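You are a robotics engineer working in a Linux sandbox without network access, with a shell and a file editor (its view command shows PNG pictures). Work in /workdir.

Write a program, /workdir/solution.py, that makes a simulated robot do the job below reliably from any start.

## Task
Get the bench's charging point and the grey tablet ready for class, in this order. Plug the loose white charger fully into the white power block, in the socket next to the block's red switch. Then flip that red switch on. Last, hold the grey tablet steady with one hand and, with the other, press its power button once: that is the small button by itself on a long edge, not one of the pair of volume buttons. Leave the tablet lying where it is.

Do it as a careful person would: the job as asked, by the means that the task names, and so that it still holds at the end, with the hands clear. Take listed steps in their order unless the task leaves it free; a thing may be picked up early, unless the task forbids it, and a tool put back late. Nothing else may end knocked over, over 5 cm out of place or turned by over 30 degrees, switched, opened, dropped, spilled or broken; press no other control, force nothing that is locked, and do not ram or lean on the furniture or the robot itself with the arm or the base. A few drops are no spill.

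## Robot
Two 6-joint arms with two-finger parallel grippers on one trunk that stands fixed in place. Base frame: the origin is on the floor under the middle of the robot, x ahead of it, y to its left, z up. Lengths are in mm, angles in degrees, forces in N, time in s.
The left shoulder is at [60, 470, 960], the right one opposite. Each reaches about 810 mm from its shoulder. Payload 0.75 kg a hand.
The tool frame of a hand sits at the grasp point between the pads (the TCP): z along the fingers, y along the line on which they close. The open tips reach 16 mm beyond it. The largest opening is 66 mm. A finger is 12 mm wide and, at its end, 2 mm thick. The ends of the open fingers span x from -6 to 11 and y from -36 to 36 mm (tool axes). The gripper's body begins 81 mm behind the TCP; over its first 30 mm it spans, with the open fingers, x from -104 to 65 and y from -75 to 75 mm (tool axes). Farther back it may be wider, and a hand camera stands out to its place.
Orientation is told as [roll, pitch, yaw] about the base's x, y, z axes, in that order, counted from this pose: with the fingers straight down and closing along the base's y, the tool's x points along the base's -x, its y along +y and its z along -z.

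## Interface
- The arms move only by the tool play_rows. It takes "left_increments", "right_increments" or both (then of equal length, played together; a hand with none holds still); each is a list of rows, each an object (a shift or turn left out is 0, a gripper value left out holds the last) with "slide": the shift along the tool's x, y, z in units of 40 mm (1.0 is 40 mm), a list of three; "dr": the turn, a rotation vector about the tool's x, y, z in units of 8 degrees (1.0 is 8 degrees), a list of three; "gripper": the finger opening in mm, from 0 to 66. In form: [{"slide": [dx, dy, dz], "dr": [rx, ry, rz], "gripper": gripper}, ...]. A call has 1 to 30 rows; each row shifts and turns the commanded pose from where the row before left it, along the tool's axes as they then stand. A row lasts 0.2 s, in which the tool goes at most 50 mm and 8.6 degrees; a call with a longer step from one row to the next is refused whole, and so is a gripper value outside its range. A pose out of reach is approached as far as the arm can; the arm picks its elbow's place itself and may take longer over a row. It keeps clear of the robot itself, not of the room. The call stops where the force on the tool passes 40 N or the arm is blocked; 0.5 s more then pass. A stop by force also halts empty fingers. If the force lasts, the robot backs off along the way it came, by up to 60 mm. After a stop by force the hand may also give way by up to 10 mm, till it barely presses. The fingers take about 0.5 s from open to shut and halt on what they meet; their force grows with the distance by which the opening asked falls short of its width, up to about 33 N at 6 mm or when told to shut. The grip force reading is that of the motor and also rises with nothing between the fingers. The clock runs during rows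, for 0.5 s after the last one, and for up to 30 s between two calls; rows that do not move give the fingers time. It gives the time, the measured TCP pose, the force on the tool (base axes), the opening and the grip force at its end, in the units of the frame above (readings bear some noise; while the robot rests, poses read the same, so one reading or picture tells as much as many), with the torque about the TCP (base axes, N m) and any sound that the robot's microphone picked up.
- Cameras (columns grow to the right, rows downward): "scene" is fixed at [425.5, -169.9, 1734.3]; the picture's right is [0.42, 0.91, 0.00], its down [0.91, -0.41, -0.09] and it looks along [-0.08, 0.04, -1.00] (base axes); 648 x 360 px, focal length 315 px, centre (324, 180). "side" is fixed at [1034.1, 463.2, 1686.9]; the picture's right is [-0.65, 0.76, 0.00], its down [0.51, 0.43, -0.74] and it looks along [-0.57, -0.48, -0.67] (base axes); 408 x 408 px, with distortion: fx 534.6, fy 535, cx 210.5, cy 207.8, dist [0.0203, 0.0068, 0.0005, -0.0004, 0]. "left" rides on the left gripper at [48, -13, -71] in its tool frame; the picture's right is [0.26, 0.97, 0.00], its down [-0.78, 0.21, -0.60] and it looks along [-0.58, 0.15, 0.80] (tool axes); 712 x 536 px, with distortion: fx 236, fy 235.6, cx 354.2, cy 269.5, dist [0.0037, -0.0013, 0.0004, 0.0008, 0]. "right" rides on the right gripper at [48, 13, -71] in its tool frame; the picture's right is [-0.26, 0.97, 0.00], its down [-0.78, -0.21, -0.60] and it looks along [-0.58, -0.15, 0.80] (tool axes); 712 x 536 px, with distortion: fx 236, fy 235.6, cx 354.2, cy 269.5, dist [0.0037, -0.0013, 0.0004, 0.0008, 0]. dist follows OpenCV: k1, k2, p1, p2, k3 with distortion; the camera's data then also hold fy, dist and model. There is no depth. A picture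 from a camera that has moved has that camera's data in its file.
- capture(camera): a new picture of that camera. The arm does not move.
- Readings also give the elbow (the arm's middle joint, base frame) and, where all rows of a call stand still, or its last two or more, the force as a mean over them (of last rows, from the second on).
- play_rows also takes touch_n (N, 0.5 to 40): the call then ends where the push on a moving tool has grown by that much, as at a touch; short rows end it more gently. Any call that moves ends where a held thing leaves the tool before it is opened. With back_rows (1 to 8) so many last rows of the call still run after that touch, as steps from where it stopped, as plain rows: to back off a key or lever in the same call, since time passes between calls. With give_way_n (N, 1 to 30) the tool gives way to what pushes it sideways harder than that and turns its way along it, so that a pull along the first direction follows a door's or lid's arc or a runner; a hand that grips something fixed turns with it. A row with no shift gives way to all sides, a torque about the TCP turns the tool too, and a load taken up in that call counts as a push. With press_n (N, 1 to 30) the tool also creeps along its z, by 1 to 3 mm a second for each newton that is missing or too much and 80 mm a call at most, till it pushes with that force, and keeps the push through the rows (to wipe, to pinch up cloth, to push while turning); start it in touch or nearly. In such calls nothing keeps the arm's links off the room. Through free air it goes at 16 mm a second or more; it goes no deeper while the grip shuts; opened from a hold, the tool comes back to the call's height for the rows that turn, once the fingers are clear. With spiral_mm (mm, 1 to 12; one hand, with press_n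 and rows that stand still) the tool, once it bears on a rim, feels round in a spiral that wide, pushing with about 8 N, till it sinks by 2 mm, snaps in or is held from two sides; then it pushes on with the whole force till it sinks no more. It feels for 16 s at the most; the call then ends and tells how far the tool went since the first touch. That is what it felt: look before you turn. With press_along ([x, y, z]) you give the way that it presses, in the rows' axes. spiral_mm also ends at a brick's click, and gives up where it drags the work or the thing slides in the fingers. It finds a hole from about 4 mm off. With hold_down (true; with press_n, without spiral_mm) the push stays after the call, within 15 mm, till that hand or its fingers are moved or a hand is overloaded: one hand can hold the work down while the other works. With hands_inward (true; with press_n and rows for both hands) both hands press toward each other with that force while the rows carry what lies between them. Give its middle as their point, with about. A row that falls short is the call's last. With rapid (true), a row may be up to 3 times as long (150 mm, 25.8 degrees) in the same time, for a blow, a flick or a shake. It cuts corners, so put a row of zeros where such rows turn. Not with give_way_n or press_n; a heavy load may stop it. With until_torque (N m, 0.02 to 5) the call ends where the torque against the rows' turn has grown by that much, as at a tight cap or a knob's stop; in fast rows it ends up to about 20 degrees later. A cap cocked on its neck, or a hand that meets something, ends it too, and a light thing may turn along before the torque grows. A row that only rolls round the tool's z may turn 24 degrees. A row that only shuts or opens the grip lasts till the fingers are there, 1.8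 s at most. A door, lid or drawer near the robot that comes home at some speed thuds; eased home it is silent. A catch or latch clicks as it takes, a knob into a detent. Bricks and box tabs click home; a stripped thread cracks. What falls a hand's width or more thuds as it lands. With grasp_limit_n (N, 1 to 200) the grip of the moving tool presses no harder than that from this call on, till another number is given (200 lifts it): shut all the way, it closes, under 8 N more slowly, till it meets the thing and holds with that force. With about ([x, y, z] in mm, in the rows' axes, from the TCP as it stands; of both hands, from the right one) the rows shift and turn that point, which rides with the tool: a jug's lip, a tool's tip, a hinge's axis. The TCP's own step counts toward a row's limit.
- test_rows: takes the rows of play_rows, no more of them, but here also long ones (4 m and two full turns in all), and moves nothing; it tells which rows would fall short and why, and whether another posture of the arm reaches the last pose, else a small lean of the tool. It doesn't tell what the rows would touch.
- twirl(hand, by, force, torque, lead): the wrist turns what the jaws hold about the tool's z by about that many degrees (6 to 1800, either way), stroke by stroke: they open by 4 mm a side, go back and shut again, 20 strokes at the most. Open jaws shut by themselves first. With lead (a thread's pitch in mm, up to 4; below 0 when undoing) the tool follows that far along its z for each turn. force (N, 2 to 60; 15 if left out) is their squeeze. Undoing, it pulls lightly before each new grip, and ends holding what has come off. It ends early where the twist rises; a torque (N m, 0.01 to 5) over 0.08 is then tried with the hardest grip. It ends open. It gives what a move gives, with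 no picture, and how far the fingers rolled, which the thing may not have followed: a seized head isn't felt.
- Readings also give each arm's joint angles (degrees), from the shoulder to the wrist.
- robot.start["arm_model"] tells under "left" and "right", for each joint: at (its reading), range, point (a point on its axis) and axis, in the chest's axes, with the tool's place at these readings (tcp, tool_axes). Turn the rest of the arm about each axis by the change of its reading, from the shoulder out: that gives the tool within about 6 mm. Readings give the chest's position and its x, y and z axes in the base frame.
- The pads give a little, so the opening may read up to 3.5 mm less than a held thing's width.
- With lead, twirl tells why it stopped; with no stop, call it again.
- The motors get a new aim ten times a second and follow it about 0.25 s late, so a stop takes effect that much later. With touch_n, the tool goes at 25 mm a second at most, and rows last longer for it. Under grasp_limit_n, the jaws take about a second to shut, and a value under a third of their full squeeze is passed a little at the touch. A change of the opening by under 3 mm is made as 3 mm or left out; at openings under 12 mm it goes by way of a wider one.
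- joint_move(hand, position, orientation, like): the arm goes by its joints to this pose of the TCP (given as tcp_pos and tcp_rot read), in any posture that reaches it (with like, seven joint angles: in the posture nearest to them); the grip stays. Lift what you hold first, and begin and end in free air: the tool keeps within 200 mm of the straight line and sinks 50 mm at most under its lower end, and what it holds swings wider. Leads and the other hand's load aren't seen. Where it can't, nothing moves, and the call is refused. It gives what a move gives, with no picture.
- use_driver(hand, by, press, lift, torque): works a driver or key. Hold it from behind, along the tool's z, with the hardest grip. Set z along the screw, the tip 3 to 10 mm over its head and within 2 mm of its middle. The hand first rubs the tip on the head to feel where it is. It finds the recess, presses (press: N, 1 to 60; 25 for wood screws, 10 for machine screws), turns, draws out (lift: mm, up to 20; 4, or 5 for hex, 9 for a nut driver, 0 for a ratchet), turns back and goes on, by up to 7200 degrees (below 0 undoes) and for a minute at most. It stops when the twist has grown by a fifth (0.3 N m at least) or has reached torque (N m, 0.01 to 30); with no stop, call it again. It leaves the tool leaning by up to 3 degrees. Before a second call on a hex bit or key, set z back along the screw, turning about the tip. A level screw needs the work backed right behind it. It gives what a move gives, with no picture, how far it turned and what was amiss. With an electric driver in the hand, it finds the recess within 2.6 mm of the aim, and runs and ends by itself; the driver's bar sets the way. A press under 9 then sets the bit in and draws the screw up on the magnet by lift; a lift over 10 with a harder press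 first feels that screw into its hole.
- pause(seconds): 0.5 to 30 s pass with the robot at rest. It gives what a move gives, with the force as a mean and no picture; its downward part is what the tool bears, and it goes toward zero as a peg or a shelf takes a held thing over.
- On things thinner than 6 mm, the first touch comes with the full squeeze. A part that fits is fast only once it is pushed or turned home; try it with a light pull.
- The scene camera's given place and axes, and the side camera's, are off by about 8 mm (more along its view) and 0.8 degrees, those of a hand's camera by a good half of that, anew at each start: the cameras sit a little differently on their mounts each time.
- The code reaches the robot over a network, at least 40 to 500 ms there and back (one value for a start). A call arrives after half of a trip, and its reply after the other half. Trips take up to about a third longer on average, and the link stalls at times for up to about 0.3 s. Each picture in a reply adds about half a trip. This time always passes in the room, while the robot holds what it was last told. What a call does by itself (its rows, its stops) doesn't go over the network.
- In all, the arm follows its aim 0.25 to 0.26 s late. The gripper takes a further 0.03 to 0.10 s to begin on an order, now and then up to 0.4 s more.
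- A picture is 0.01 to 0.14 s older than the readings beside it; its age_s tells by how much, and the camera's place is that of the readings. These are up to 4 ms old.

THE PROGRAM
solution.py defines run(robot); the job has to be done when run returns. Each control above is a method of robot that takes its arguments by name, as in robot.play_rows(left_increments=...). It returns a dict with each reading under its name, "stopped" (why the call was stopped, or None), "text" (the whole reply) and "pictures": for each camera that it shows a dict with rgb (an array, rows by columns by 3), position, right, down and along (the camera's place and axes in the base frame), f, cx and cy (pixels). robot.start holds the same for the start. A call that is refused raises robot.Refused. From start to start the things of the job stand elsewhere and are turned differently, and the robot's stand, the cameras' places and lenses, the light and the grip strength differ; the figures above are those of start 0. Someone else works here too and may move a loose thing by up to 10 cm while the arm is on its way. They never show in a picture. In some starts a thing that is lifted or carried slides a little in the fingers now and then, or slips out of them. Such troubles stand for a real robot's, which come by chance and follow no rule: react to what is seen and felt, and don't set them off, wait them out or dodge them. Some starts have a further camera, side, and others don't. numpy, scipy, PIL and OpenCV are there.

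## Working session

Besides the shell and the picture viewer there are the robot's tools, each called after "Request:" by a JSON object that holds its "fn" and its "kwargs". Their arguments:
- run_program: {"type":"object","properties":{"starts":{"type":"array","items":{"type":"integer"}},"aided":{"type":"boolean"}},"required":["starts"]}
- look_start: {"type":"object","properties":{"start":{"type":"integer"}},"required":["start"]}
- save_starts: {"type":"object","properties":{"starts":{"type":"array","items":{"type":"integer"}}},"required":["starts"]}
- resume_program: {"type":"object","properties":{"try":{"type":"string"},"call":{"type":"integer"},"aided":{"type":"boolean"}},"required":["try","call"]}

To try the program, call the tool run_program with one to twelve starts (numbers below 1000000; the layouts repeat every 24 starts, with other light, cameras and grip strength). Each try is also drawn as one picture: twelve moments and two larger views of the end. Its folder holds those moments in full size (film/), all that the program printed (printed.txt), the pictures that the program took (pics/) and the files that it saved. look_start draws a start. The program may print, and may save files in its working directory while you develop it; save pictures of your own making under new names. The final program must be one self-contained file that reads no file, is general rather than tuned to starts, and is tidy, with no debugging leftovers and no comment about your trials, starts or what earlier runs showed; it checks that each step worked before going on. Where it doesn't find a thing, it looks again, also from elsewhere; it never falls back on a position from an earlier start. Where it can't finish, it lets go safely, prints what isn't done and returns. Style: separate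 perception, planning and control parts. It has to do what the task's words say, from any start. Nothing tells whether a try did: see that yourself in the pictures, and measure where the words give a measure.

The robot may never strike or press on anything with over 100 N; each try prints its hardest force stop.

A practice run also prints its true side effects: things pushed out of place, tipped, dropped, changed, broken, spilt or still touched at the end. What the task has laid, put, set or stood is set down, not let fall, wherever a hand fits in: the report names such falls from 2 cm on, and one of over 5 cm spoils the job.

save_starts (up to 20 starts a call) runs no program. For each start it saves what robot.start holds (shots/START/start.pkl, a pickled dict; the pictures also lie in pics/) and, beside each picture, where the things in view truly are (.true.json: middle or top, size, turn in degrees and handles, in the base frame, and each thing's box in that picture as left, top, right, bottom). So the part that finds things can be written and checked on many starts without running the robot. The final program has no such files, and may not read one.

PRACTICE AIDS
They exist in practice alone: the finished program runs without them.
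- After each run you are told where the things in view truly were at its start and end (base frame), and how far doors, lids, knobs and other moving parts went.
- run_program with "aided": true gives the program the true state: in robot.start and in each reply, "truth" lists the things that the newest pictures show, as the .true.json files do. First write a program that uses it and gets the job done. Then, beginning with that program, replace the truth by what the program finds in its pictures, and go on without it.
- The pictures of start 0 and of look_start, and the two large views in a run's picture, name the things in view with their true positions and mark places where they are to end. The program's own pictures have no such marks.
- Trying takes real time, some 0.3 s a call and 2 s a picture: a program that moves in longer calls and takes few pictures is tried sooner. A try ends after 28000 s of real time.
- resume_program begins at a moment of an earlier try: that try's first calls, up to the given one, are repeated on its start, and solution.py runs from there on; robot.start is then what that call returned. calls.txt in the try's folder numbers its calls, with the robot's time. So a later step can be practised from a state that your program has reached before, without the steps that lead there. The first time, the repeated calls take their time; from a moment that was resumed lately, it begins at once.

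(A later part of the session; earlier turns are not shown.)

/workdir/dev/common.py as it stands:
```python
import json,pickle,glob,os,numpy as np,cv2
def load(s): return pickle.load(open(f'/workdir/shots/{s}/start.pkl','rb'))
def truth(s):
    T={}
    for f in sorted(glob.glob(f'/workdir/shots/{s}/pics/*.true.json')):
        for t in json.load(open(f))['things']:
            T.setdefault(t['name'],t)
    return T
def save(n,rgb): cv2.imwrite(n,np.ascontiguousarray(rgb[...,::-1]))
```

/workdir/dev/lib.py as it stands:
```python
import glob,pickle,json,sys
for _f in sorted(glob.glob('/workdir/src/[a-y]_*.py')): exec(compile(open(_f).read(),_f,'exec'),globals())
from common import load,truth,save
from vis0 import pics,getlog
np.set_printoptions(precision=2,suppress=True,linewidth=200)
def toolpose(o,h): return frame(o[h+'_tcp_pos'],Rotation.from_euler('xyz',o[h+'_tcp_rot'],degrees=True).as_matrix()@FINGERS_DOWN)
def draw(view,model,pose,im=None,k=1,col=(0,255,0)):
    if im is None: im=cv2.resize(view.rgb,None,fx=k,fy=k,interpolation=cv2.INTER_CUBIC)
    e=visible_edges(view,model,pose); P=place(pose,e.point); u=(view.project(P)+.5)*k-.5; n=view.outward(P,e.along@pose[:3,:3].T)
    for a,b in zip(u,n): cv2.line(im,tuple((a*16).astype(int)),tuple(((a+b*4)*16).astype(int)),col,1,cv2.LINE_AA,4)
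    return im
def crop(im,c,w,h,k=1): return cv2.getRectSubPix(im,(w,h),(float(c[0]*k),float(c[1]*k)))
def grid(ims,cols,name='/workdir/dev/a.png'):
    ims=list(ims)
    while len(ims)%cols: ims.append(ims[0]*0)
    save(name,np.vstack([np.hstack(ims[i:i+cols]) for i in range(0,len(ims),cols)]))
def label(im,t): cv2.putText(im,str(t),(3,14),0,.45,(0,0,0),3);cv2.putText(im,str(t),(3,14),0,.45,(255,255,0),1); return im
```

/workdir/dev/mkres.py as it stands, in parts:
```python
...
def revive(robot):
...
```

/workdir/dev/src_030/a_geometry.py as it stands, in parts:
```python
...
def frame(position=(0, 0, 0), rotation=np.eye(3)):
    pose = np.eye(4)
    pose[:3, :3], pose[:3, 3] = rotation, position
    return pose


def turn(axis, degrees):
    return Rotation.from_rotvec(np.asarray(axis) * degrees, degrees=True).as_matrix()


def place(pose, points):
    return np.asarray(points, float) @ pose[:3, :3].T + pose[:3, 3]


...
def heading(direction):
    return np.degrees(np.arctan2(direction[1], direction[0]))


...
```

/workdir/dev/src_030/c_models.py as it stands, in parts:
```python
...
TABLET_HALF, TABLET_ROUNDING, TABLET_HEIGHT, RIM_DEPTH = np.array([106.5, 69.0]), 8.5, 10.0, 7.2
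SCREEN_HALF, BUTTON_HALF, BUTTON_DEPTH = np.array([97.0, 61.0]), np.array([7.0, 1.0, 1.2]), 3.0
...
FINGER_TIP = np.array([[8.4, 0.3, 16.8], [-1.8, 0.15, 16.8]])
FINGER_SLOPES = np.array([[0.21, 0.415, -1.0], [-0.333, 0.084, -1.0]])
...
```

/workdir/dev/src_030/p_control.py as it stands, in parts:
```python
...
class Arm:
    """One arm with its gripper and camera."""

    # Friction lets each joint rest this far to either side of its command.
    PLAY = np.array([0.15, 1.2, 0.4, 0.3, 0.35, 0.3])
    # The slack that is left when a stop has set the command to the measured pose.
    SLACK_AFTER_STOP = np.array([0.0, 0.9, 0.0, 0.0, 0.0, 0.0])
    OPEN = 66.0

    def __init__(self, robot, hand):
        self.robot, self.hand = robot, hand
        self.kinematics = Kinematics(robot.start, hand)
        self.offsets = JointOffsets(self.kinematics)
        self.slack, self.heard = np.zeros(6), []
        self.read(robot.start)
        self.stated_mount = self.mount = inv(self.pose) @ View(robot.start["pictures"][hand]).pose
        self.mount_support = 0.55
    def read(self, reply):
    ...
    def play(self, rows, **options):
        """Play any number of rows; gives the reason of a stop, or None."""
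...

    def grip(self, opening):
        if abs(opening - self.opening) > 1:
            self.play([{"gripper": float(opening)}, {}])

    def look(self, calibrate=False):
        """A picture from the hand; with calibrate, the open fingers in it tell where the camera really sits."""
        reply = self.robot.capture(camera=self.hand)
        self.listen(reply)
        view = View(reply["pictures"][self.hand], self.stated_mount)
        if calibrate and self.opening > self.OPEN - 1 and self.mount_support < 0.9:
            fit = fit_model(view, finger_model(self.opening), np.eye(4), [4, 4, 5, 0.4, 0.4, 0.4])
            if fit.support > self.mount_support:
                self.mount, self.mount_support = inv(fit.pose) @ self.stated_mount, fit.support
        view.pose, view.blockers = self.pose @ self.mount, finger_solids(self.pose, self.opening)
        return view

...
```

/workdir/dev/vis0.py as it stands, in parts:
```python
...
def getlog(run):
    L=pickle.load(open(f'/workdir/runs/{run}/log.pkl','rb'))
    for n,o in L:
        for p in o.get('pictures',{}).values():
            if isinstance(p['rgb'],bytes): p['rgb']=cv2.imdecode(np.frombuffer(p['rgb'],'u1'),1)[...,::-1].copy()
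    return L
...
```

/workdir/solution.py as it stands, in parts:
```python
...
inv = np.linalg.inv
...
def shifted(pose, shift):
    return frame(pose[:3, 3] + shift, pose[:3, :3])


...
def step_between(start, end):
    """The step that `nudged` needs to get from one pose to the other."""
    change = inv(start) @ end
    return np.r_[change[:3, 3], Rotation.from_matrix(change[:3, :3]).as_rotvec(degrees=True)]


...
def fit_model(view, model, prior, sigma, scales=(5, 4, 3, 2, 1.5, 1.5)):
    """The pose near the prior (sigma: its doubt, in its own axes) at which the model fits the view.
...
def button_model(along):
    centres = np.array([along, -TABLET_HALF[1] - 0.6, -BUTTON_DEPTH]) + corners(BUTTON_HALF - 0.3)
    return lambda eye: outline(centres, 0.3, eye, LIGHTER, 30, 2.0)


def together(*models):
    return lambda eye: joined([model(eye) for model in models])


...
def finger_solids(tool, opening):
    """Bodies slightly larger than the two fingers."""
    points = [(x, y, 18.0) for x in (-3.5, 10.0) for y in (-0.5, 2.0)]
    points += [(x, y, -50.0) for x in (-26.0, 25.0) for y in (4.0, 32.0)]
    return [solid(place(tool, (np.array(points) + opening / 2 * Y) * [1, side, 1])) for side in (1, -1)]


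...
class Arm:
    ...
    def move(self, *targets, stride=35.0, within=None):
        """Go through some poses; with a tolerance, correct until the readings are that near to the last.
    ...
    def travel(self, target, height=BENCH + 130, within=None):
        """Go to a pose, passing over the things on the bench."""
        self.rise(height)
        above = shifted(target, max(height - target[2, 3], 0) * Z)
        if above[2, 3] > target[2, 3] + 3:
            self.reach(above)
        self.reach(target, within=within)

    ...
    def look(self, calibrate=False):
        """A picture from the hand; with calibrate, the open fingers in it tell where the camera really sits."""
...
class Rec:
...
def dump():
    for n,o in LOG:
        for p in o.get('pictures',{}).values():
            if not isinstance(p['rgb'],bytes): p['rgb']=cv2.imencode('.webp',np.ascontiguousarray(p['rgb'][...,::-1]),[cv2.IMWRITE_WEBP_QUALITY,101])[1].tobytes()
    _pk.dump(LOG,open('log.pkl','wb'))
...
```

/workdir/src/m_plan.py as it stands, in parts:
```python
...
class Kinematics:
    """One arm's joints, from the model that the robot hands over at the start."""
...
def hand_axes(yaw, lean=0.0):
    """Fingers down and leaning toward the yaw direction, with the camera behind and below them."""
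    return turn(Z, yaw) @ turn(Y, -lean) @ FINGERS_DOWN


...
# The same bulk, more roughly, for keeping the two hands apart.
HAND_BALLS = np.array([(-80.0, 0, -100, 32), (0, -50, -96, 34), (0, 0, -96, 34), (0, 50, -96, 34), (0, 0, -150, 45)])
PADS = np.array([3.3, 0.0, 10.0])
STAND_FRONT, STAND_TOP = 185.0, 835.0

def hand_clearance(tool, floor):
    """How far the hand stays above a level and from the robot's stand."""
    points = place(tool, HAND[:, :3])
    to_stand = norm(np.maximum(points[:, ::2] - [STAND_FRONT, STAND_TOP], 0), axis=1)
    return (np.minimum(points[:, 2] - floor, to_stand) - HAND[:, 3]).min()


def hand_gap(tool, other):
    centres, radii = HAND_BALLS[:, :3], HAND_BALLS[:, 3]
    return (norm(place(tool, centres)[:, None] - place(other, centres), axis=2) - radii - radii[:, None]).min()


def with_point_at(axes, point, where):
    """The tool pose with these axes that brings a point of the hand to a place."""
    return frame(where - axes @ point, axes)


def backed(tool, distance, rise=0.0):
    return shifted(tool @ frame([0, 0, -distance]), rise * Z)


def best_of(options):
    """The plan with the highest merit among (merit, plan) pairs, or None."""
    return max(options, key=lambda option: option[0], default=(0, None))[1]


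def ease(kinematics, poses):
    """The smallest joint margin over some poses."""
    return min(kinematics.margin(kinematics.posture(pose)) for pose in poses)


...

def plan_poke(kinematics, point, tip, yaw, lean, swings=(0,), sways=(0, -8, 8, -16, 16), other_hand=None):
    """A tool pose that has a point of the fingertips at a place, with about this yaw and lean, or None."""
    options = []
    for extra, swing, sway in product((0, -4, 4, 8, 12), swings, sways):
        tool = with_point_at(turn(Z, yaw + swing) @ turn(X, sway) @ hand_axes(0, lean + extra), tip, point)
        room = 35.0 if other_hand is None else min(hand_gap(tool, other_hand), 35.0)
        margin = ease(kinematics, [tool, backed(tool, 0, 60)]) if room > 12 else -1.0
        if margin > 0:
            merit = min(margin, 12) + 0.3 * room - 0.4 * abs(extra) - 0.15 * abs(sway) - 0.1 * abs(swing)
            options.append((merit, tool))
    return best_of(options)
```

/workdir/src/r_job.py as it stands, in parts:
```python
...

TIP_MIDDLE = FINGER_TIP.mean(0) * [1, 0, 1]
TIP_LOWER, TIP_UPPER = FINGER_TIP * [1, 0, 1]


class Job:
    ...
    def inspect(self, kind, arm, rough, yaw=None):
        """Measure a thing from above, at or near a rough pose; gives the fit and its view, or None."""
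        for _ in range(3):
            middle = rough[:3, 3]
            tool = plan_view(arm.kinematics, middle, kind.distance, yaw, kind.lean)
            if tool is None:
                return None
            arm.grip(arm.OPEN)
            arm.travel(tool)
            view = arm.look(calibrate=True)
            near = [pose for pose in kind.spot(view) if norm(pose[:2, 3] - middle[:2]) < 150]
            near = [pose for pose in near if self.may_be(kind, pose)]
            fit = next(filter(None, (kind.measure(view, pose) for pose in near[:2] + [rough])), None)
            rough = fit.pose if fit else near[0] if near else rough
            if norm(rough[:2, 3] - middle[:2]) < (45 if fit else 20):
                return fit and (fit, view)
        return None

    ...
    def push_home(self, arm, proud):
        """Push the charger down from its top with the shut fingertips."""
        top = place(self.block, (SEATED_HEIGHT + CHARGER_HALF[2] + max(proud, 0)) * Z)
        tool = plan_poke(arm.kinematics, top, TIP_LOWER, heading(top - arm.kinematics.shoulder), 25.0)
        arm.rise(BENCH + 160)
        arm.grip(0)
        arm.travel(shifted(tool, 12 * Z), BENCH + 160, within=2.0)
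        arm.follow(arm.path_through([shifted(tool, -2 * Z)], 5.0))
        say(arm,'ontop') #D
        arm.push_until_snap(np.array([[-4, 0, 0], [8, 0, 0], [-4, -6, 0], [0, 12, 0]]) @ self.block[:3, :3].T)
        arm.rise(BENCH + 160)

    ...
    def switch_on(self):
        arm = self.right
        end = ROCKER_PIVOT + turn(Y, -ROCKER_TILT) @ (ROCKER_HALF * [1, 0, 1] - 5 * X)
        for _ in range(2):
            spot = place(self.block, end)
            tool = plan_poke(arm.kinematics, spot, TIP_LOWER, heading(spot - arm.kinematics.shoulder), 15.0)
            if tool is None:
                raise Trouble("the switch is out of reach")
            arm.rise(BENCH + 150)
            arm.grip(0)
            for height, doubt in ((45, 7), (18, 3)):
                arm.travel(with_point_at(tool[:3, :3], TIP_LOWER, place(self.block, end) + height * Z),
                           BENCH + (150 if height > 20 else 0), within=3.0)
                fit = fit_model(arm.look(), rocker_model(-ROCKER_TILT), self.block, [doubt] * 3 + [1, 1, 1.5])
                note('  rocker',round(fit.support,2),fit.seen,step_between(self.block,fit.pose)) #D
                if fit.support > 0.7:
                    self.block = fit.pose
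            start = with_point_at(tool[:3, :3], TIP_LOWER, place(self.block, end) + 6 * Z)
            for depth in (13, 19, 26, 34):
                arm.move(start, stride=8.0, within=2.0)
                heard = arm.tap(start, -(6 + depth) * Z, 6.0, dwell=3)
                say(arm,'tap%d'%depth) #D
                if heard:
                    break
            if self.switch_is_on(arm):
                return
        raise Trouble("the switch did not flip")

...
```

```bash
cd /workdir; cp -r src dev/src_037; python3 - <<'E'
import re
p='src/m_plan.py'; s=open(p).read()
s=s.replace('''HAND_BALLS = np.array([(-80.0, 0, -100, 32), (0, -50, -96, 34), (0, 0, -96, 34), (0, 50, -96, 34), (0, 0, -150, 45)])
PADS = np.array([3.3, 0.0, 10.0])
''','''HAND_BALLS = np.array([(-80.0, 0, -100, 32), (0, -50, -96, 34), (0, 0, -96, 34), (0, 50, -96, 34), (0, 0, -150, 45),
                       (48, 0, -71, 30)])
OPEN = 66.0
PADS = np.array([3.3, 0.0, 10.0])
TIP_LOWER, TIP_UPPER = FINGER_TIP * [1, 0, 1]
''')
i=s.index('def plan_poke')
s=s[:i]+'''def plan_poke(kinematics, point, yaw, lean, swings=(0,), sways=(0, -8, 8, -16, 16)):
    """A tool pose that has the fingertips' lower edge at a place, with about this yaw and lean, or None."""
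    options = []
    for extra, swing, sway in product((0, -4, 4, 8, 12), swings, sways):
        tool = with_point_at(turn(Z, yaw + swing) @ turn(X, sway) @ hand_axes(0, lean + extra), TIP_LOWER, point)
        margin = ease(kinematics, [tool, backed(tool, 0, 60)])
        if margin > 0:
            options.append((min(margin, 12) - 0.4 * abs(extra) - 0.15 * abs(sway) - 0.1 * abs(swing), tool))
    return best_of(options)


def plan_press(kinematics, tablet, button, other_hand):
    """The open hand's pose on the tablet from which one finger, as it closes, presses the button, or None.

    The arm's friction would make a poke bounce on the button, while the gripper moves smoothly.
    The hand is tilted, so that its other finger stays above the screen.
    """
    face = np.array([button, -TABLET_HALF[1] - 1.2, -BUTTON_DEPTH - 1.0])
    options = []
    for yaw, swing, lean in product((0, 180), (-30, -20, -10, 10, 20, 30), (-10, -5, 0, 5, 10)):
        slant = turn(Z, swing) @ turn(X, 11.0)
        axes = slant @ hand_axes(yaw, lean)
        corner = max(TIP_LOWER, TIP_UPPER, key=lambda tip: axes[1] @ tip)
        tool = with_point_at(axes, corner, face + (OPEN / 2 - 5.0) * slant[:, 1])
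        room = hand_gap(tablet @ tool, other_hand)
        margin = ease(kinematics, [tablet @ tool, backed(tablet @ tool, 0, 90)]) if room > 12 else -1.0
        if margin > 0:
            options.append((min(margin, 10) + 0.4 * min(room, 30) - 0.1 * abs(swing) - 0.1 * abs(lean), tool))
    return best_of(options)
'''
open(p,'w').write(s)
p='src/p_control.py'; s=open(p).read()
s=s.replace("    OPEN = 66.0\n","").replace("self.OPEN","OPEN")
s=s.replace('''    def grip(self, opening):
        if abs(opening - self.opening) > 1:
            self.play([{"gripper": float(opening)}, {}])
''','''    def grip(self, opening, **options):
        if abs(opening - self.opening) > 1:
            self.play([{"gripper": float(opening)}, {}], **options)
''')
open(p,'w').write(s)
p='src/r_job.py'; s=open(p).read()
s=s.replace("arm.OPEN","OPEN").replace('''
TIP_MIDDLE = FINGER_TIP.mean(0) * [1, 0, 1]
TIP_LOWER, TIP_UPPER = FINGER_TIP * [1, 0, 1]
''','')
s=s.replace("top, TIP_LOWER, heading","top, heading").replace("spot, TIP_LOWER, heading","spot, heading")
open(p,'w').write(s)
E
cd dev; cat > t37.py <<'E'
from lib import *
st=load(0); KR,KL=Kinematics(st,'right'),Kinematics(st,'left')
rng=np.random.default_rng(0)
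cases=[(x,y,0) for x,y in ((340,70),(290,120),(290,70),(340,120),(340,170))]+[(315+rng.uniform(-100,100),120+rng.uniform(-130,130),rng.uniform(-25,25)) for _ in range(14)]
for x,y,a in cases:
    T=frame([x,y,715],turn(Z,a)); out=[]
    for hx in (19.6,8):
        h=plan_poke(KL,place(T,[hx,6,0]),heading(-T[:3,1]),36.,swings=range(-45,46,15),sways=(0,))
        if h is None: out.append('nohold'); continue
        t=plan_press(KR,T,78.5,h)
        out.append('hold %.0f/%.0f m%.0f c%.0f'%(heading(-h[:3,0])+90-a,np.degrees(np.arccos(-h[2,2])),ease(KL,[h]),hand_clearance(h,0)))
        out.append('none' if t is None else 'press %.0f lean %.0f gap %.0f m %.0f c%.0f|'%(heading(-t[:3,0]),-np.degrees(np.arcsin(t[2,0])),hand_gap(T@t,h),ease(KR,[T@t]),hand_clearance(T@t,0)))
    print('%4.0f %4.0f %3.0f'%(x,y,a),*out)
E
python3 t37.py
```

```text
 340   70   0 hold 0/36 m19 c95 press -21 lean 5 gap 16 m 6 c165| hold 0/36 m18 c83 press -10 lean -0 gap 26 m 4 c170|
 290  120   0 hold 0/36 m18 c45 press -21 lean 5 gap 16 m 1 c115| hold 0/36 m18 c33 press -11 lean 5 gap 18 m 2 c113|
 290   70   0 hold 0/36 m15 c45 press -9 lean -5 gap 24 m 10 c128| hold 0/36 m15 c33 press -10 lean -0 gap 26 m 12 c120|
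 340  120   0 hold 0/36 m20 c95 none hold 0/36 m20 c83 none
 340  170   0 hold 0/36 m23 c95 none hold 0/36 m22 c83 none
 342   60 -23 hold 0/36 m22 c118 press -8 lean -10 gap 26 m 14 c157| hold 0/36 m24 c107 press -8 lean -10 gap 32 m 14 c157|
 218  201  21 hold -45/36 m16 c-9 none hold -45/36 m14 c-18 none
 336  180   2 hold -0/36 m22 c88 none hold -0/36 m22 c76 none
 402  202 -25 hold -0/36 m25 c180 none hold -0/36 m26 c169 none
 386   -1  11 hold 0/36 m13 c125 press -21 lean 5 gap 16 m 7 c222| hold 0/36 m12 c113 press -21 lean 5 gap 22 m 7 c222|
 250  214   2 hold -15/36 m17 c15 none hold -15/36 m14 c3 none
 275  100 -24 hold -0/36 m29 c51 press -8 lean -10 gap 26 m 17 c88| hold -0/36 m28 c41 press -8 lean -10 gap 32 m 17 c88|
 240  164   7 hold -15/36 m19 c-1 none hold -15/36 m16 c-12 none
 338   90  25 hold -15/36 m13 c76 none hold -15/36 m13 c65 none
 411  168   8 hold -0/36 m23 c155 none hold -0/36 m22 c143 none
 353   91 -18 hold 0/36 m25 c124 press -28 lean -10 gap 25 m 9 c163| hold 0/36 m26 c113 press -28 lean -10 gap 31 m 9 c163|
 359  127  -9 hold 0/36 m28 c122 none hold 0/36 m27 c111 none
 312  221  22 hold -15/36 m19 c54 none hold -15/36 m17 c43 none
 287  139  -9 hold 0/36 m23 c49 press -28 lean -10 gap 25 m 2 c118| hold 0/36 m22 c37 press -28 lean -10 gap 31 m 2 c118|
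```

```bash
cd /workdir/dev; cat > t38.py <<'E'
from lib import *
st=load(0); KR,KL=Kinematics(st,'right'),Kinematics(st,'left')
def opts(K,T,h,button=78.5):
    face = np.array([button, -70.2, -4.0]); out=[]
    for yaw,swing,lean,tilt in product((0,),(-45,-30,-15,15,30,45,55),range(-10,36,5),(11,16,21)):
        slant = turn(Z, swing) @ turn(X, tilt); axes = slant @ hand_axes(yaw, lean)
        i=int(np.argmax([axes[1]@t for t in (TIP_LOWER,TIP_UPPER)])); corner=(TIP_LOWER,TIP_UPPER)[i]
        e=axes@(FINGER_SLOPES[i]*[1,0,1]); under=-np.degrees(np.arctan2(e[1],e[2]))
        low=min((axes@(t-corner))[2] for t in (TIP_LOWER,TIP_UPPER))
        if not -8<under<13: continue
        tool = with_point_at(axes, corner, face + 28 * slant[:, 1])
        room=hand_gap(T@tool,h)
        if room<8: continue
        m=ease(K,[T@tool,backed(T@tool,0,70)])
        if m>0: out.append((round(min(m,8)+0.4*min(room,25)-0.05*abs(swing)-0.3*(tilt-11),1),swing,lean,tilt,int(under),round(low,1),int(room),int(m)))
    return sorted(out,reverse=True)[:3]
for x,y in ((340,70),(290,120),(290,70),(340,120),(340,170),(380,200)):
    T=frame([x,y,715])
    for hx,hy,hl in ((19.6,6,36),(5,6,36),(5,10,42)):
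        h=plan_poke(KL,place(T,[hx,hy,0]),-90,hl,swings=range(-45,46,15),sways=(0,))
        print(x,y,hx,hl,[tuple(float(v) for v in o) for o in opts(KR,T,h)])
E
python3 t38.py
```

```text
340 70 19.6 36 [(14.9, 55.0, 25.0, 11.0, 11.0, -4.2, 24.0, 19.0), (14.4, -15.0, 0.0, 16.0, 12.0, 0.0, 21.0, 8.0), (14.2, -30.0, -5.0, 16.0, 10.0, -0.9, 22.0, 8.0)]
340 70 5 36 [(15.8, -15.0, 5.0, 16.0, 11.0, 0.0, 25.0, 10.0), (15.8, -15.0, 0.0, 16.0, 12.0, 0.0, 29.0, 8.0), (15.0, -15.0, 5.0, 11.0, 6.0, 0.0, 23.0, 6.0)]
340 70 5 42 [(16.1, -15.0, 10.0, 11.0, 4.0, 0.0, 22.0, 7.0), (15.8, 45.0, 25.0, 11.0, 12.0, -4.2, 28.0, 15.0), (15.8, -15.0, 5.0, 16.0, 11.0, 0.0, 33.0, 10.0)]
290 120 19.6 36 [(14.9, 55.0, 25.0, 11.0, 11.0, -4.2, 24.0, 17.0), (14.2, -45.0, -10.0, 16.0, 10.0, -1.7, 26.0, 8.0), (12.8, -30.0, 0.0, 21.0, 12.0, 0.0, 23.0, 10.0)]
290 120 5 36 [(14.9, -15.0, 5.0, 16.0, 11.0, 0.0, 25.0, 7.0), (14.3, 55.0, 25.0, 11.0, 11.0, -4.2, 22.0, 17.0), (14.2, -45.0, -5.0, 16.0, 6.0, -0.9, 28.0, 7.0)]
290 120 5 42 [(15.8, 45.0, 25.0, 11.0, 12.0, -4.2, 28.0, 16.0), (15.4, -15.0, 10.0, 16.0, 9.0, 0.0, 24.0, 8.0), (15.2, 55.0, 25.0, 11.0, 11.0, -4.2, 40.0, 17.0)]
290 70 19.6 36 [(17.1, -15.0, -10.0, 11.0, 10.0, -1.7, 25.0, 7.0), (16.4, -30.0, -10.0, 11.0, 8.0, -1.7, 24.0, 10.0), (16.2, -15.0, -5.0, 11.0, 8.0, -0.9, 22.0, 10.0)]
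290 70 5 36 [(17.2, -15.0, 0.0, 11.0, 7.0, 0.0, 25.0, 11.0), (17.2, -15.0, -5.0, 11.0, 8.0, -0.9, 28.0, 10.0), (17.1, -15.0, -10.0, 11.0, 10.0, -1.7, 32.0, 7.0)]
290 70 5 42 [(17.2, -15.0, 5.0, 11.0, 6.0, 0.0, 31.0, 13.0), (17.2, -15.0, 0.0, 11.0, 7.0, 0.0, 38.0, 11.0), (17.2, -15.0, -5.0, 11.0, 8.0, -0.9, 41.0, 10.0)]
340 120 19.6 36 [(14.9, 55.0, 25.0, 11.0, 11.0, -4.2, 24.0, 12.0), (11.4, 55.0, 20.0, 11.0, 7.0, -3.4, 15.0, 9.0), (11.2, 55.0, 20.0, 16.0, 10.0, -3.4, 18.0, 9.0)]
340 120 5 36 [(14.3, 55.0, 25.0, 11.0, 11.0, -4.2, 22.0, 12.0), (11.6, 55.0, 20.0, 16.0, 10.0, -3.4, 19.0, 9.0), (11.1, 55.0, 20.0, 11.0, 7.0, -3.4, 14.0, 9.0)]
340 120 5 42 [(15.8, 45.0, 25.0, 11.0, 12.0, -4.2, 28.0, 12.0), (15.2, 55.0, 25.0, 11.0, 11.0, -4.2, 40.0, 12.0), (15.2, 55.0, 20.0, 11.0, 7.0, -3.4, 32.0, 9.0)]
340 170 19.6 36 [(8.8, 55.0, 25.0, 11.0, 11.0, -4.2, 24.0, 1.0), (4.5, 45.0, 25.0, 11.0, 12.0, -4.2, 12.0, 1.0)]
340 170 5 36 [(8.3, 55.0, 25.0, 11.0, 11.0, -4.2, 22.0, 1.0), (3.8, 45.0, 25.0, 11.0, 12.0, -4.2, 10.0, 1.0)]
340 170 5 42 [(9.5, 45.0, 25.0, 11.0, 12.0, -4.2, 28.0, 1.0), (9.2, 55.0, 25.0, 11.0, 11.0, -4.2, 40.0, 1.0)]
380 200 19.6 36 []
380 200 5 36 []
380 200 5 42 []
```

```bash
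cd /workdir/dev; cat > e16.py <<'E'
def bl(view):
    r=view.rgb.astype(int); return int(((r[...,2]-r[...,0]>70)&(r[...,1]-r[...,0]>40)).mean()*1000)
def run(robot):
    robot=Rec(robot); job=revive(robot); arm=job.right; holder=job.left; button=78.5; self=job
    face = np.array([button+1, -TABLET_HALF[1] - 1.2, 0])
    axes=hand_axes(48,LEAN)
    tool=with_point_at(axes,TIP_UPPER+(6+2+7)*Y,face)
    print(hand_gap(self.tablet@tool,holder.pose),ease(arm.kinematics,[self.tablet@tool]))
    def before(distance, height=0.0): return self.tablet @ shifted(tool, [0, -distance, height])
    def sight(doubt):
        view = arm.look()
        view.blockers += finger_solids(holder.pose, holder.opening)
        fit = fit_model(view, together(tablet_model, button_model(button)), self.tablet, doubt)
        return view,fit
    def at(T): return place(inv(T)@arm.pose,TIP_UPPER+(arm.opening/2+2)*Y)
    arm.travel(before(35, 95))
    for distance, height, doubt in ((35, 95, [10, 10, 6, 2, 2, 4]), (12, 45, [3, 3, 3, 1, 1, 1.5]), (5, 12, [2, 2, 2, 0.5, 0.5, 0.7])):
        if height==12: arm.grip(12)
        arm.move(before(distance, height), stride=20.0, within=1 + height / 10)
        view,fit=sight(doubt); print('near',round(fit.support,2),fit.seen,step_between(self.tablet,fit.pose),fit.spread)
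        self.tablet = fit.pose
    for h in (-4.5,-6,-7.5,-3.5,-2.5,-5):
        arm.move(before(0,h), stride=6.0, within=1.2)
        view,fit=sight([1,1,1,.3,.3,.5]); self.tablet=fit.pose; was=bl(holder.look())>50
        print('h',h,round(fit.support,2),fit.seen,at(fit.pose),was)
        for w in (18,21,24,27,30,33,36,39):
            arm.heard=[]; holder.heard=[]
            arm.play([{'gripper':float(w)}])
            b=bl(holder.look())
            if w>21: print('  ',w,arm.opening,at(self.tablet),b,*arm.heard,*holder.heard)
            if (b>50)!=was: break
        arm.heard=[]
        arm.grip(12.)
        print('  out',at(self.tablet),bl(holder.look()),arm.heard)
    dump()
LEAN=30
E
python3 mkres.py 032_start100 100 e16.py; python3 -m py_compile ../solution.py
```

```text
(no output)
```

Request:
{"fn": "resume_program", "kwargs": {"try": "032_start100", "call": 100}}

```text
start 100: the program ran to its end; ended at 268 s after 124 calls; force stops 0; side effects: tablet is still touched; picture: runs/038_start100/film.png
truly, at the start (base frame, mm): charger middle [325.0, -144.0, 736.0], turned 146.0 degrees; desk socket middle [577.0, -285.0, 746.0], turned -90.0 degrees; power block switch middle [497.0, -280.0, 748.0], turned to -12.0 degrees (shut -12.0, open 12.0); tablet middle [290.0, 70.0, 710.0], turned 90.0 degrees; grey tablet power button middle [368.0, 2.0, 712.0], slid to -0.0 (shut 0.0, open 0.0); charging plug middle [415.0, 51.0, 708.0], turned 0.0 degrees; charging lead middle [505.0, -117.0, 710.0]; spray bottle trigger middle [730.0, 13.0, 930.0], turned to -0.0 degrees (shut 0.0, open 20.0); spray bottle middle [730.0, 50.0, 840.0], turned 90.0 degrees
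truly, at the end (base frame, mm): charger middle [577.0, -285.0, 771.0], turned -90.0 degrees; desk socket middle [577.0, -285.0, 746.0], turned -90.0 degrees; power block switch middle [497.0, -280.0, 748.0], turned to 11.9 degrees (shut -12.0, open 12.0); tablet middle [293.0, 67.0, 710.0], turned 94.0 degrees; charging plug middle [415.0, 49.0, 708.0], turned -1.0 degrees; charging lead middle [543.0, -99.0, 714.0]; spray bottle middle [730.0, 50.0, 840.0], turned 90.0 degrees; highlighter middle [671.0, 265.0, 713.0], turned 95.0 degrees; pen middle [680.0, 325.0, 710.0], turned -4.0 degrees; highlighter cap middle [716.0, 270.0, 713.0], turned 95.0 degrees
truly, parts that move: power block switch turns from -12 (shut) to 12 (open) degrees: -12 at the start, -12 to 11.9 on the way, 11.9 at the end; grey tablet power button slides from 0 (shut) to 0 (open) mm: -0 at the start, -0 to 0.2 on the way, -0 at the end; spray bottle trigger turns from 0 (shut) to 20 (open) degrees: -0 at the start, -0 to -0 on the way, -0 at the end
42.791592900623854 5.645934452669884
near 0.99 113 [ 6.78 -8.49 -4.18  0.51 -1.04  0.9 ] [1.07 1.43 1.51 0.57 0.36 0.31]
near 0.88 97 [ 0.61  0.79 -0.1  -0.05 -0.48 -0.49] [0.84 1.06 0.91 0.39 0.36 0.33]
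near 0.78 72 [ 0.07 -0.    1.34 -0.14  0.05 -0.35] [0.88 1.11 0.68 0.29 0.38 0.42]
h -4.5 0.41 43 [ 85.02 -74.54  -4.18] False
   24 24.0 [ 78.8  -71.77  -4.15] 0 click click
   27 27.0 [ 78.88 -71.2   -3.94] 0 click
   30 29.4 [ 77.92 -70.53  -3.88] 266 click click
  out [ 83.22 -76.55  -3.98] 266 []
h -6 0.65 44 [ 85.02 -73.19  -4.25] True
  out [ 84.61 -72.67  -4.13] 0 []
h -7.5 0.39 45 [ 85.37 -73.57  -4.32] False
   24 23.7 [ 85.14 -73.25  -4.9 ] 0
   27 26.1 [ 85.16 -73.38  -4.74] 0
   30 29.4 [ 85.27 -73.5   -4.69] 0
   33 31.8 [ 85.23 -73.42  -4.86] 0
   36 34.8 [ 85.01 -73.33  -4.59] 0
   39 37.5 [ 85.35 -73.56  -4.69] 0
  out [ 85.17 -73.44  -4.49] 0 []
h -3.5 0.4 43 [ 85.73 -77.65  -4.23] False
   24 23.7 [ 82.02 -74.68  -4.52] 0
   27 26.7 [ 80.99 -73.78  -4.53] 0
   30 29.7 [ 79.91 -72.86  -4.53] 0
   33 32.4 [ 79.11 -72.19  -4.54] 0
   36 35.7 [ 78.21 -71.4   -4.47] 266 click
  out [ 86.98 -79.48  -4.43] 266 []
h -2.5 0.66 44 [ 84.63 -74.27  -2.4 ] True
   24 24.3 [ 82.23 -70.51  -1.85] 266
   27 27.0 [ 81.99 -70.21  -1.98] 267
   30 29.4 [ 81.55 -70.15  -2.  ] 268
   33 32.1 [ 81.15 -69.75  -2.01] 268
   36 35.7 [ 81.34 -68.51  -1.82] 272
   39 38.1 [ 79.74 -67.45  -1.75] 275
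  out [ 86.43 -74.45  -1.86] 275 []
h -5 0.53 41 [ 84.78 -75.69  -4.95] True
   24 23.1 [ 84.7  -75.96  -5.13] 277
   27 25.5 [ 84.69 -75.71  -5.27] 277
   30 27.9 [ 84.61 -75.61  -5.39] 277
   33 31.2 [ 84.58 -75.77  -5.16] 277
   36 34.5 [ 84.63 -75.77  -5.23] 277
   39 37.2 [ 84.64 -75.81  -5.11] 277
  out [ 84.7  -75.64  -5.  ] 277 []
```

```bash
cd /workdir; head -10 runs/038_start100/printed.txt
```

```text
42.791592900623854 5.645934452669884
near 0.99 113 [ 6.78 -8.49 -4.18  0.51 -1.04  0.9 ] [1.07 1.43 1.51 0.57 0.36 0.31]
near 0.88 97 [ 0.61  0.79 -0.1  -0.05 -0.48 -0.49] [0.84 1.06 0.91 0.39 0.36 0.33]
near 0.78 72 [ 0.07 -0.    1.34 -0.14  0.05 -0.35] [0.88 1.11 0.68 0.29 0.38 0.42]
h -4.5 0.41 43 [ 85.02 -74.54  -4.18] False
   24 24.0 [ 78.8  -71.77  -4.15] 0 click click
   27 27.0 [ 78.88 -71.2   -3.94] 0 click
   30 29.4 [ 77.92 -70.53  -3.88] 266 click click
  out [ 83.22 -76.55  -3.98] 266 []
h -6 0.65 44 [ 85.02 -73.19  -4.25] True
```

```bash
cd /workdir/dev; cat > e17.py <<'E'
def bl(view):
    r=view.rgb.astype(int); return int(((r[...,2]-r[...,0]>70)&(r[...,1]-r[...,0]>40)).mean()*1000)
def run(robot):
    robot=Rec(robot); job=revive(robot); arm=job.right; holder=job.left; button=78.5; self=job
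    face = np.array([button, -TABLET_HALF[1] - 1.2, 0])
    slant=turn(Z,SW)@turn(X,11); axes=slant@hand_axes(0,LEAN); corner=max(TIP_LOWER, TIP_UPPER, key=lambda tip: axes[1] @ tip)
    tool=with_point_at(axes,corner,face+28*slant[:,1])
    print(hand_gap(self.tablet@tool,holder.pose),ease(arm.kinematics,[self.tablet@tool]))
    def before(distance, height=0.0): return self.tablet @ shifted(tool, [0, -distance, height])
    def sight(doubt):
        view = arm.look()
        view.blockers += finger_solids(holder.pose, holder.opening)
        fit = fit_model(view, together(tablet_model, button_model(button)), self.tablet, doubt)
        return view,fit
    def at(T): return place(inv(T)@arm.pose,corner-arm.opening/2*Y)
    arm.travel(before(30, 95))
    for distance, height, doubt in ((30, 95, [10, 10, 6, 2, 2, 4]), (8, 45, [3, 3, 3, 1, 1, 1.5]), (2, 12, [2, 2, 2, 0.5, 0.5, 0.7])):
        arm.move(before(distance, height), stride=20.0, within=1 + height / 10)
        view,fit=sight(doubt); print('near',round(fit.support,2),fit.seen,step_between(self.tablet,fit.pose),fit.spread)
        self.tablet = fit.pose
    for h,lim in ((-4.5,5),(-4.5,5),(-5.5,5),(-4.5,3),(-4.5,3),(-5.5,3),(-4.5,7),(-4.5,7),(-4.5,5),(-4.5,5),(-3.5,5),(-6.5,5)):
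        arm.move(before(0,h), stride=6.0, within=1.2)
        view,fit=sight([1,1,1,.3,.3,.5]); self.tablet=fit.pose; was=bl(holder.look())>50
        p=at(fit.pose); gp=(-70.2-p[1])/slant[1,1]; t0=arm.reply['clock']
        out=['h',h,lim,round(fit.support,2),p,was]
        for over in (4,6.5):
            arm.heard=[]; holder.heard=[]
            arm.play([{'gripper':float(66-2*(gp+over))},{}],grasp_limit_n=float(lim))
            b=bl(holder.look())
            out+=['|',over,arm.opening,arm.reply['right_gripper_force'],at(self.tablet),b,*arm.heard,*holder.heard]
            if (b>50)!=was: break
        arm.heard=[]
        arm.grip(66.)
        print(*out,'out',bl(holder.look()),*arm.heard)
    dump()
SW,LEAN=-15,-5
E
python3 mkres.py 032_start100 100 e17.py; python3 -m py_compile ../solution.py
```

```text
(no output)
```

Request:
{"fn": "resume_program", "kwargs": {"try": "032_start100", "call": 100}}

```text
start 100: the program ran to its end; ended at 322 s after 133 calls; force stops 1, the hardest at 40 N; side effects: none; picture: runs/039_start100/film.png
truly, at the start (base frame, mm): charger middle [325.0, -144.0, 736.0], turned 146.0 degrees; desk socket middle [577.0, -285.0, 746.0], turned -90.0 degrees; power block switch middle [497.0, -280.0, 748.0], turned to -12.0 degrees (shut -12.0, open 12.0); tablet middle [290.0, 70.0, 710.0], turned 90.0 degrees; grey tablet power button middle [368.0, 2.0, 712.0], slid to -0.0 (shut 0.0, open 0.0); charging plug middle [415.0, 51.0, 708.0], turned 0.0 degrees; charging lead middle [505.0, -117.0, 710.0]; spray bottle trigger middle [730.0, 13.0, 930.0], turned to -0.0 degrees (shut 0.0, open 20.0); spray bottle middle [730.0, 50.0, 840.0], turned 90.0 degrees
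truly, at the end (base frame, mm): charger middle [577.0, -285.0, 771.0], turned -90.0 degrees; desk socket middle [577.0, -285.0, 746.0], turned -90.0 degrees; power block switch middle [497.0, -280.0, 748.0], turned to 11.9 degrees (shut -12.0, open 12.0); tablet middle [294.0, 69.0, 710.0], turned 102.0 degrees; grey tablet power button middle [384.0, 18.0, 712.0], slid to -0.0 (shut 0.0, open 0.0); charging plug middle [416.0, 52.0, 708.0], turned -3.0 degrees; charging lead middle [541.0, -100.0, 714.0]; spray bottle middle [730.0, 50.0, 840.0], turned 90.0 degrees; highlighter middle [671.0, 265.0, 713.0], turned 95.0 degrees; highlighter cap middle [716.0, 270.0, 713.0], turned 95.0 degrees; pen middle [680.0, 325.0, 710.0], turned -4.0 degrees
truly, parts that move: power block switch turns from -12 (shut) to 12 (open) degrees: -12 at the start, -12 to 11.9 on the way, 11.9 at the end; grey tablet power button slides from 0 (shut) to 0 (open) mm: -0 at the start, -0 to 0.1 on the way, -0 at the end; spray bottle trigger turns from 0 (shut) to 20 (open) degrees: -0 at the start, -0 to -0 on the way, -0 at the end; grey tablet volume down button slides from 0 (shut) to 0 (open) mm: -0 at the start, -0 to -0 on the way, -0 at the end
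21.108626619542463 9.205854380749557
near 0.96 120 [ 7.01 -9.96 -1.83  0.38 -0.4   1.03] [0.37 0.17 1.4  0.72 1.25 0.12]
near 0.97 112 [ 0.01 -0.54  0.12  0.22 -0.15 -0.28] [0.33 0.28 1.6  0.54 0.81 0.15]
near 0.72 109 [-0.06 -0.19 -0.16  0.38  0.03  0.35] [0.22 0.25 0.84 0.34 0.43 0.13]
h -4.5 5 0.67 [ 77.36 -74.11  -5.47] False | 4 50.7 0.0 [ 78.24 -69.64  -6.8 ] 0 | 6.5 45.3 0.6 [ 79.99 -68.06  -6.05] 0 out 0
h -4.5 5 0.67 [ 75.35 -75.32  -5.03] False | 4 46.5 0.2 [ 80.35 -66.68   0.3 ] 275 out 275
h -5.5 5 0.62 [ 74.05 -75.77  -6.47] True | 4 47.7 0.0 [ 77.38 -74.23  -5.55] 274 | 6.5 42.6 0.9 [ 78.44 -71.61  -4.74] 273 out 273
h -4.5 3 0.63 [ 77.34 -74.53  -6.59] True | 4 50.1 1.3 [ 79.06 -66.08  -4.77] 283 | 6.5 44.1 0.6 [ 80.69 -64.06  -4.25] 290 out 290
h -4.5 3 0.6 [ 73.22 -80.8   -6.61] True | 4 40.2 4.3 [ 75.9  -68.38  -4.59] 291 | 6.5 40.2 3.9 [ 76.03 -68.16  -4.62] 291 out 292 click
h -5.5 3 0.66 [ 75.94 -75.58  -6.57] True | 4 48.0 1.0 [ 79.2  -68.32  -5.76] 295 | 6.5 45.3 3.4 [ 79.74 -67.37  -5.81] 298 out 298
h -4.5 7 0.67 [ 75.28 -76.27  -6.16] True | 4 45.9 0.7 [ 80.91 -68.09  -3.71] 0 out 0
h -4.5 7 0.65 [ 75.05 -75.75  -5.87] False | 4 49.2 5.9 [ 76.71 -68.36  -5.4 ] 0 | 6.5 48.9 6.3 [ 77.17 -67.9   -5.39] 0 out 0
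h -4.5 5 0.64 [ 74.44 -74.4   -5.22] False | 4 57.0 3.2 [ 75.47 -73.71  -5.25] 0 | 6.5 47.7 5.0 [ 80.22 -68.43  -4.73] 0 out 0
h -4.5 5 0.67 [ 77.75 -76.29  -5.1 ] False | 4 53.1 4.1 [ 78.36 -73.83  -5.14] 0 | 6.5 53.4 3.8 [ 78.42 -73.99  -5.17] 0 out 0
h -3.5 5 0.63 [ 76.47 -75.42  -4.98] False | 4 50.7 4.9 [ 75.19 -68.2   -4.91] 0 | 6.5 50.7 3.8 [ 75.49 -68.07  -4.82] 0 out 0
h -6.5 5 0.65 [ 74.14 -73.92  -4.86] False | 4 51.9 0.0 [ 76.66 -68.01  -4.21] 0 | 6.5 46.2 0.2 [ 77.43 -65.44  -3.77] 0 out 0
```

```bash
cd /workdir/dev; python3 - <<'E'
from lib import *
L=getlog('039_start100'); n=-1
for name,o in L:
    if name=='tag': continue
    n+=1
    if 'left_tcp_pos' in o and (n<42 or o.get('stopped')):
        print(n,name,o['clock'],list(o.get('args',{}))[:2],'L',o['left_tcp_pos'],o['left_ft_force'],'R',o['right_tcp_pos'],o['right_ft_force'],o['right_width'],o.get('stopped'))
E
```

```text
0 start 172.6 [] L [320.3, 81.4, 735.7] [-0.6, 3.4, 24.2] R [329.0, -399.6, 978.7] [4.3, 1.6, -3.9] 65.7 None
1 play_rows 177.1 ['right_increments'] L [320.3, 81.3, 735.7] [-1.5, 2.0, 22.9] R [377.7, -3.4, 822.0] [-12.6, -18.1, 0.5] 65.7 None
2 play_rows 178.0 ['right_increments'] L [320.4, 81.3, 735.7] [-0.1, 0.5, 16.6] R [379.8, -1.7, 826.2] [-3.3, -2.7, -7.3] 65.7 None
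4 play_rows 179.9 ['right_increments'] L [320.4, 81.4, 735.6] [-2.1, 0.9, 17.4] R [388.2, 12.7, 779.8] [-13.1, -17.6, 4.8] 65.7 None
6 play_rows 181.6 ['right_increments'] L [320.5, 81.4, 735.6] [-1.8, 2.4, 21.4] R [389.4, 20.8, 749.9] [-3.3, -6.3, 5.8] 65.7 None
7 play_rows 182.4 ['right_increments'] L [320.5, 81.4, 735.6] [-3.1, 2.8, 19.8] R [387.1, 16.5, 744.9] [14.5, 18.9, -7.3] 65.7 None
8 play_rows 183.3 ['right_increments'] L [320.5, 81.4, 735.6] [-3.9, 2.9, 21.2] R [387.8, 15.4, 746.2] [17.0, 21.3, -7.2] 65.7 None
10 play_rows 185.2 ['right_increments'] L [320.6, 81.4, 735.6] [-2.4, 2.3, 21.0] R [387.5, 20.0, 731.7] [-12.7, -16.4, 5.9] 65.7 None
11 play_rows 186.2 ['right_increments'] L [320.6, 81.4, 735.5] [-2.6, 2.9, 21.7] R [388.4, 20.2, 731.3] [3.9, 4.8, 2.5] 65.7 None
12 play_rows 187.1 ['right_increments'] L [320.6, 81.4, 735.5] [-2.2, 0.7, 17.6] R [388.1, 19.5, 730.4] [8.5, 11.7, -3.9] 65.7 None
15 play_rows 189.4 ['right_increments', 'grasp_limit_n'] L [320.6, 81.4, 735.6] [-2.8, -0.2, 18.4] R [387.1, 17.0, 727.5] [2.4, 3.9, -3.8] 50.7 None
17 play_rows 190.9 ['right_increments', 'grasp_limit_n'] L [320.8, 81.4, 735.5] [-1.1, 1.6, 19.1] R [388.2, 16.1, 727.7] [3.2, 5.2, -2.7] 45.3 None
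19 play_rows 192.5 ['right_increments'] L [320.8, 81.5, 735.5] [-1.0, 0.5, 18.6] R [388.0, 16.6, 728.9] [-1.3, -3.0, -3.5] 66.0 None
21 play_rows 193.6 ['right_increments'] L [320.8, 81.5, 735.5] [-2.1, 1.6, 23.2] R [387.1, 19.6, 730.4] [-8.3, -12.0, 0.4] 66.0 None
24 play_rows 197.1 ['right_increments', 'grasp_limit_n'] L [320.8, 81.6, 735.5] [-2.7, 1.5, 16.1] R [389.5, 19.2, 733.8] [-11.5, -15.7, 1.9] 46.5 None
26 play_rows 198.6 ['right_increments'] L [320.9, 81.6, 735.5] [-2.3, 0.9, 15.6] R [388.7, 20.4, 734.2] [-7.8, -11.8, 3.2] 65.4 None
28 play_rows 199.8 ['right_increments'] L [320.9, 81.6, 735.5] [-1.1, 1.0, 22.2] R [387.8, 22.7, 728.9] [-5.6, -7.5, 7.9] 65.7 None
29 play_rows 200.7 ['right_increments'] L [320.9, 81.5, 735.5] [-1.6, 2.3, 23.2] R [387.7, 22.4, 728.8] [-15.5, -17.0, 5.7] 65.1 None
30 play_rows 201.6 ['right_increments'] L [320.9, 81.5, 735.5] [-1.3, 0.4, 21.2] R [387.9, 22.1, 728.8] [11.9, 18.7, 1.1] 64.5 None
31 play_rows 202.5 ['right_increments'] L [320.9, 81.5, 735.5] [-0.3, -1.8, 20.2] R [387.8, 21.0, 728.6] [12.1, 21.3, -4.4] 64.5 None
34 play_rows 205.2 ['right_increments', 'grasp_limit_n'] L [321.0, 81.5, 735.5] [-1.7, 1.1, 23.9] R [389.4, 15.0, 727.5] [-7.1, -8.3, -1.0] 47.7 None
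36 play_rows 206.9 ['right_increments', 'grasp_limit_n'] L [321.0, 81.5, 735.4] [-2.6, 0.8, 20.9] R [389.7, 15.2, 727.9] [1.9, 2.8, 0.2] 42.6 None
38 play_rows 208.4 ['right_increments'] L [321.0, 81.5, 735.4] [-1.2, 0.3, 24.3] R [390.3, 15.2, 728.3] [1.4, 1.9, -0.6] 66.0 None
40 play_rows 210.0 ['right_increments'] L [321.1, 81.6, 735.4] [-2.1, 0.2, 22.9] R [390.9, 22.0, 728.4] [-15.9, -24.8, 10.6] 66.0 None
41 play_rows 210.9 ['right_increments'] L [321.1, 81.5, 735.4] [-1.3, 0.5, 15.6] R [390.6, 23.0, 729.0] [17.7, 19.0, -4.9] 66.0 None
125 play_rows 316.0 ['right_increments'] L [322.5, 82.1, 735.7] [-1.1, 3.9, 3.7] R [394.6, 36.0, 728.7] [2.7, 2.8, 2.1] 66.0 stopped in row 1 (right hand): the force on the tool passed its limit at 40 N (the readings are from after the stop); the commanded pose is now the measured one
```

```bash
cd /workdir/dev; cat > e18.py <<'E'
def bl(view):
    r=view.rgb.astype(int); return int(((r[...,2]-r[...,0]>70)&(r[...,1]-r[...,0]>40)).mean()*1000)
def run(robot):
    robot=Rec(robot); job=revive(robot); arm=job.right; holder=job.left; button=78.5; self=job
    face = np.array([button, -TABLET_HALF[1] - 1.2, 0])
    tool=with_point_at(turn(X,9)@hand_axes(0,-8),(TIP_LOWER+TIP_UPPER)/2-33*Y,face)
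    def before(distance, height=0.0): return self.tablet @ shifted(tool, [0, -distance, height])
    def sight(doubt):
        view = arm.look()
        view.blockers += finger_solids(holder.pose, holder.opening)
        fit = fit_model(view, together(tablet_model, button_model(button)), self.tablet, doubt)
        return view,fit
    def at(T): return place(inv(T)@arm.pose,(TIP_LOWER+TIP_UPPER)/2-arm.opening/2*Y)
    def state():
        b=bl(holder.look()); robot.truth={}; arm.look(); t=robot.truth.get('grey tablet power button',{})
        return b,t.get('now'),t.get('centre'),robot.truth.get('tablet',{}).get('foot_top_z')
    arm.travel(before(35, 95))
    for distance, height, doubt in ((35, 95, [10, 10, 6, 2, 2, 4]), (12, 45, [3, 3, 3, 1, 1, 1.5]), (7, 12, [2, 2, 2, 0.5, 0.5, 0.7])):
        arm.move(before(distance, height), stride=20.0, within=1 + height / 10)
        view,fit=sight(doubt); self.tablet = fit.pose
    for h in (-3.5,-3.5):
        arm.move(before(5,h), stride=6.0, within=1.2)
        view,fit=sight([1,1,1,.3,.3,.5]); self.tablet=fit.pose
        print('h',h,round(fit.support,2),fit.seen,at(fit.pose),state())
        for w in (57,54,51,48,45,42,45,48,51,54,66):
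            arm.heard=[]; holder.heard=[]
            arm.play([{'gripper':float(w)}],grasp_limit_n=7.9)
            print('  ',w,arm.opening,arm.reply['right_gripper_force'],at(self.tablet),*state(),*arm.heard,*holder.heard)
    dump()
E
python3 mkres.py 032_start100 100 e18.py; python3 -m py_compile ../solution.py
```

```text
(no output)
```

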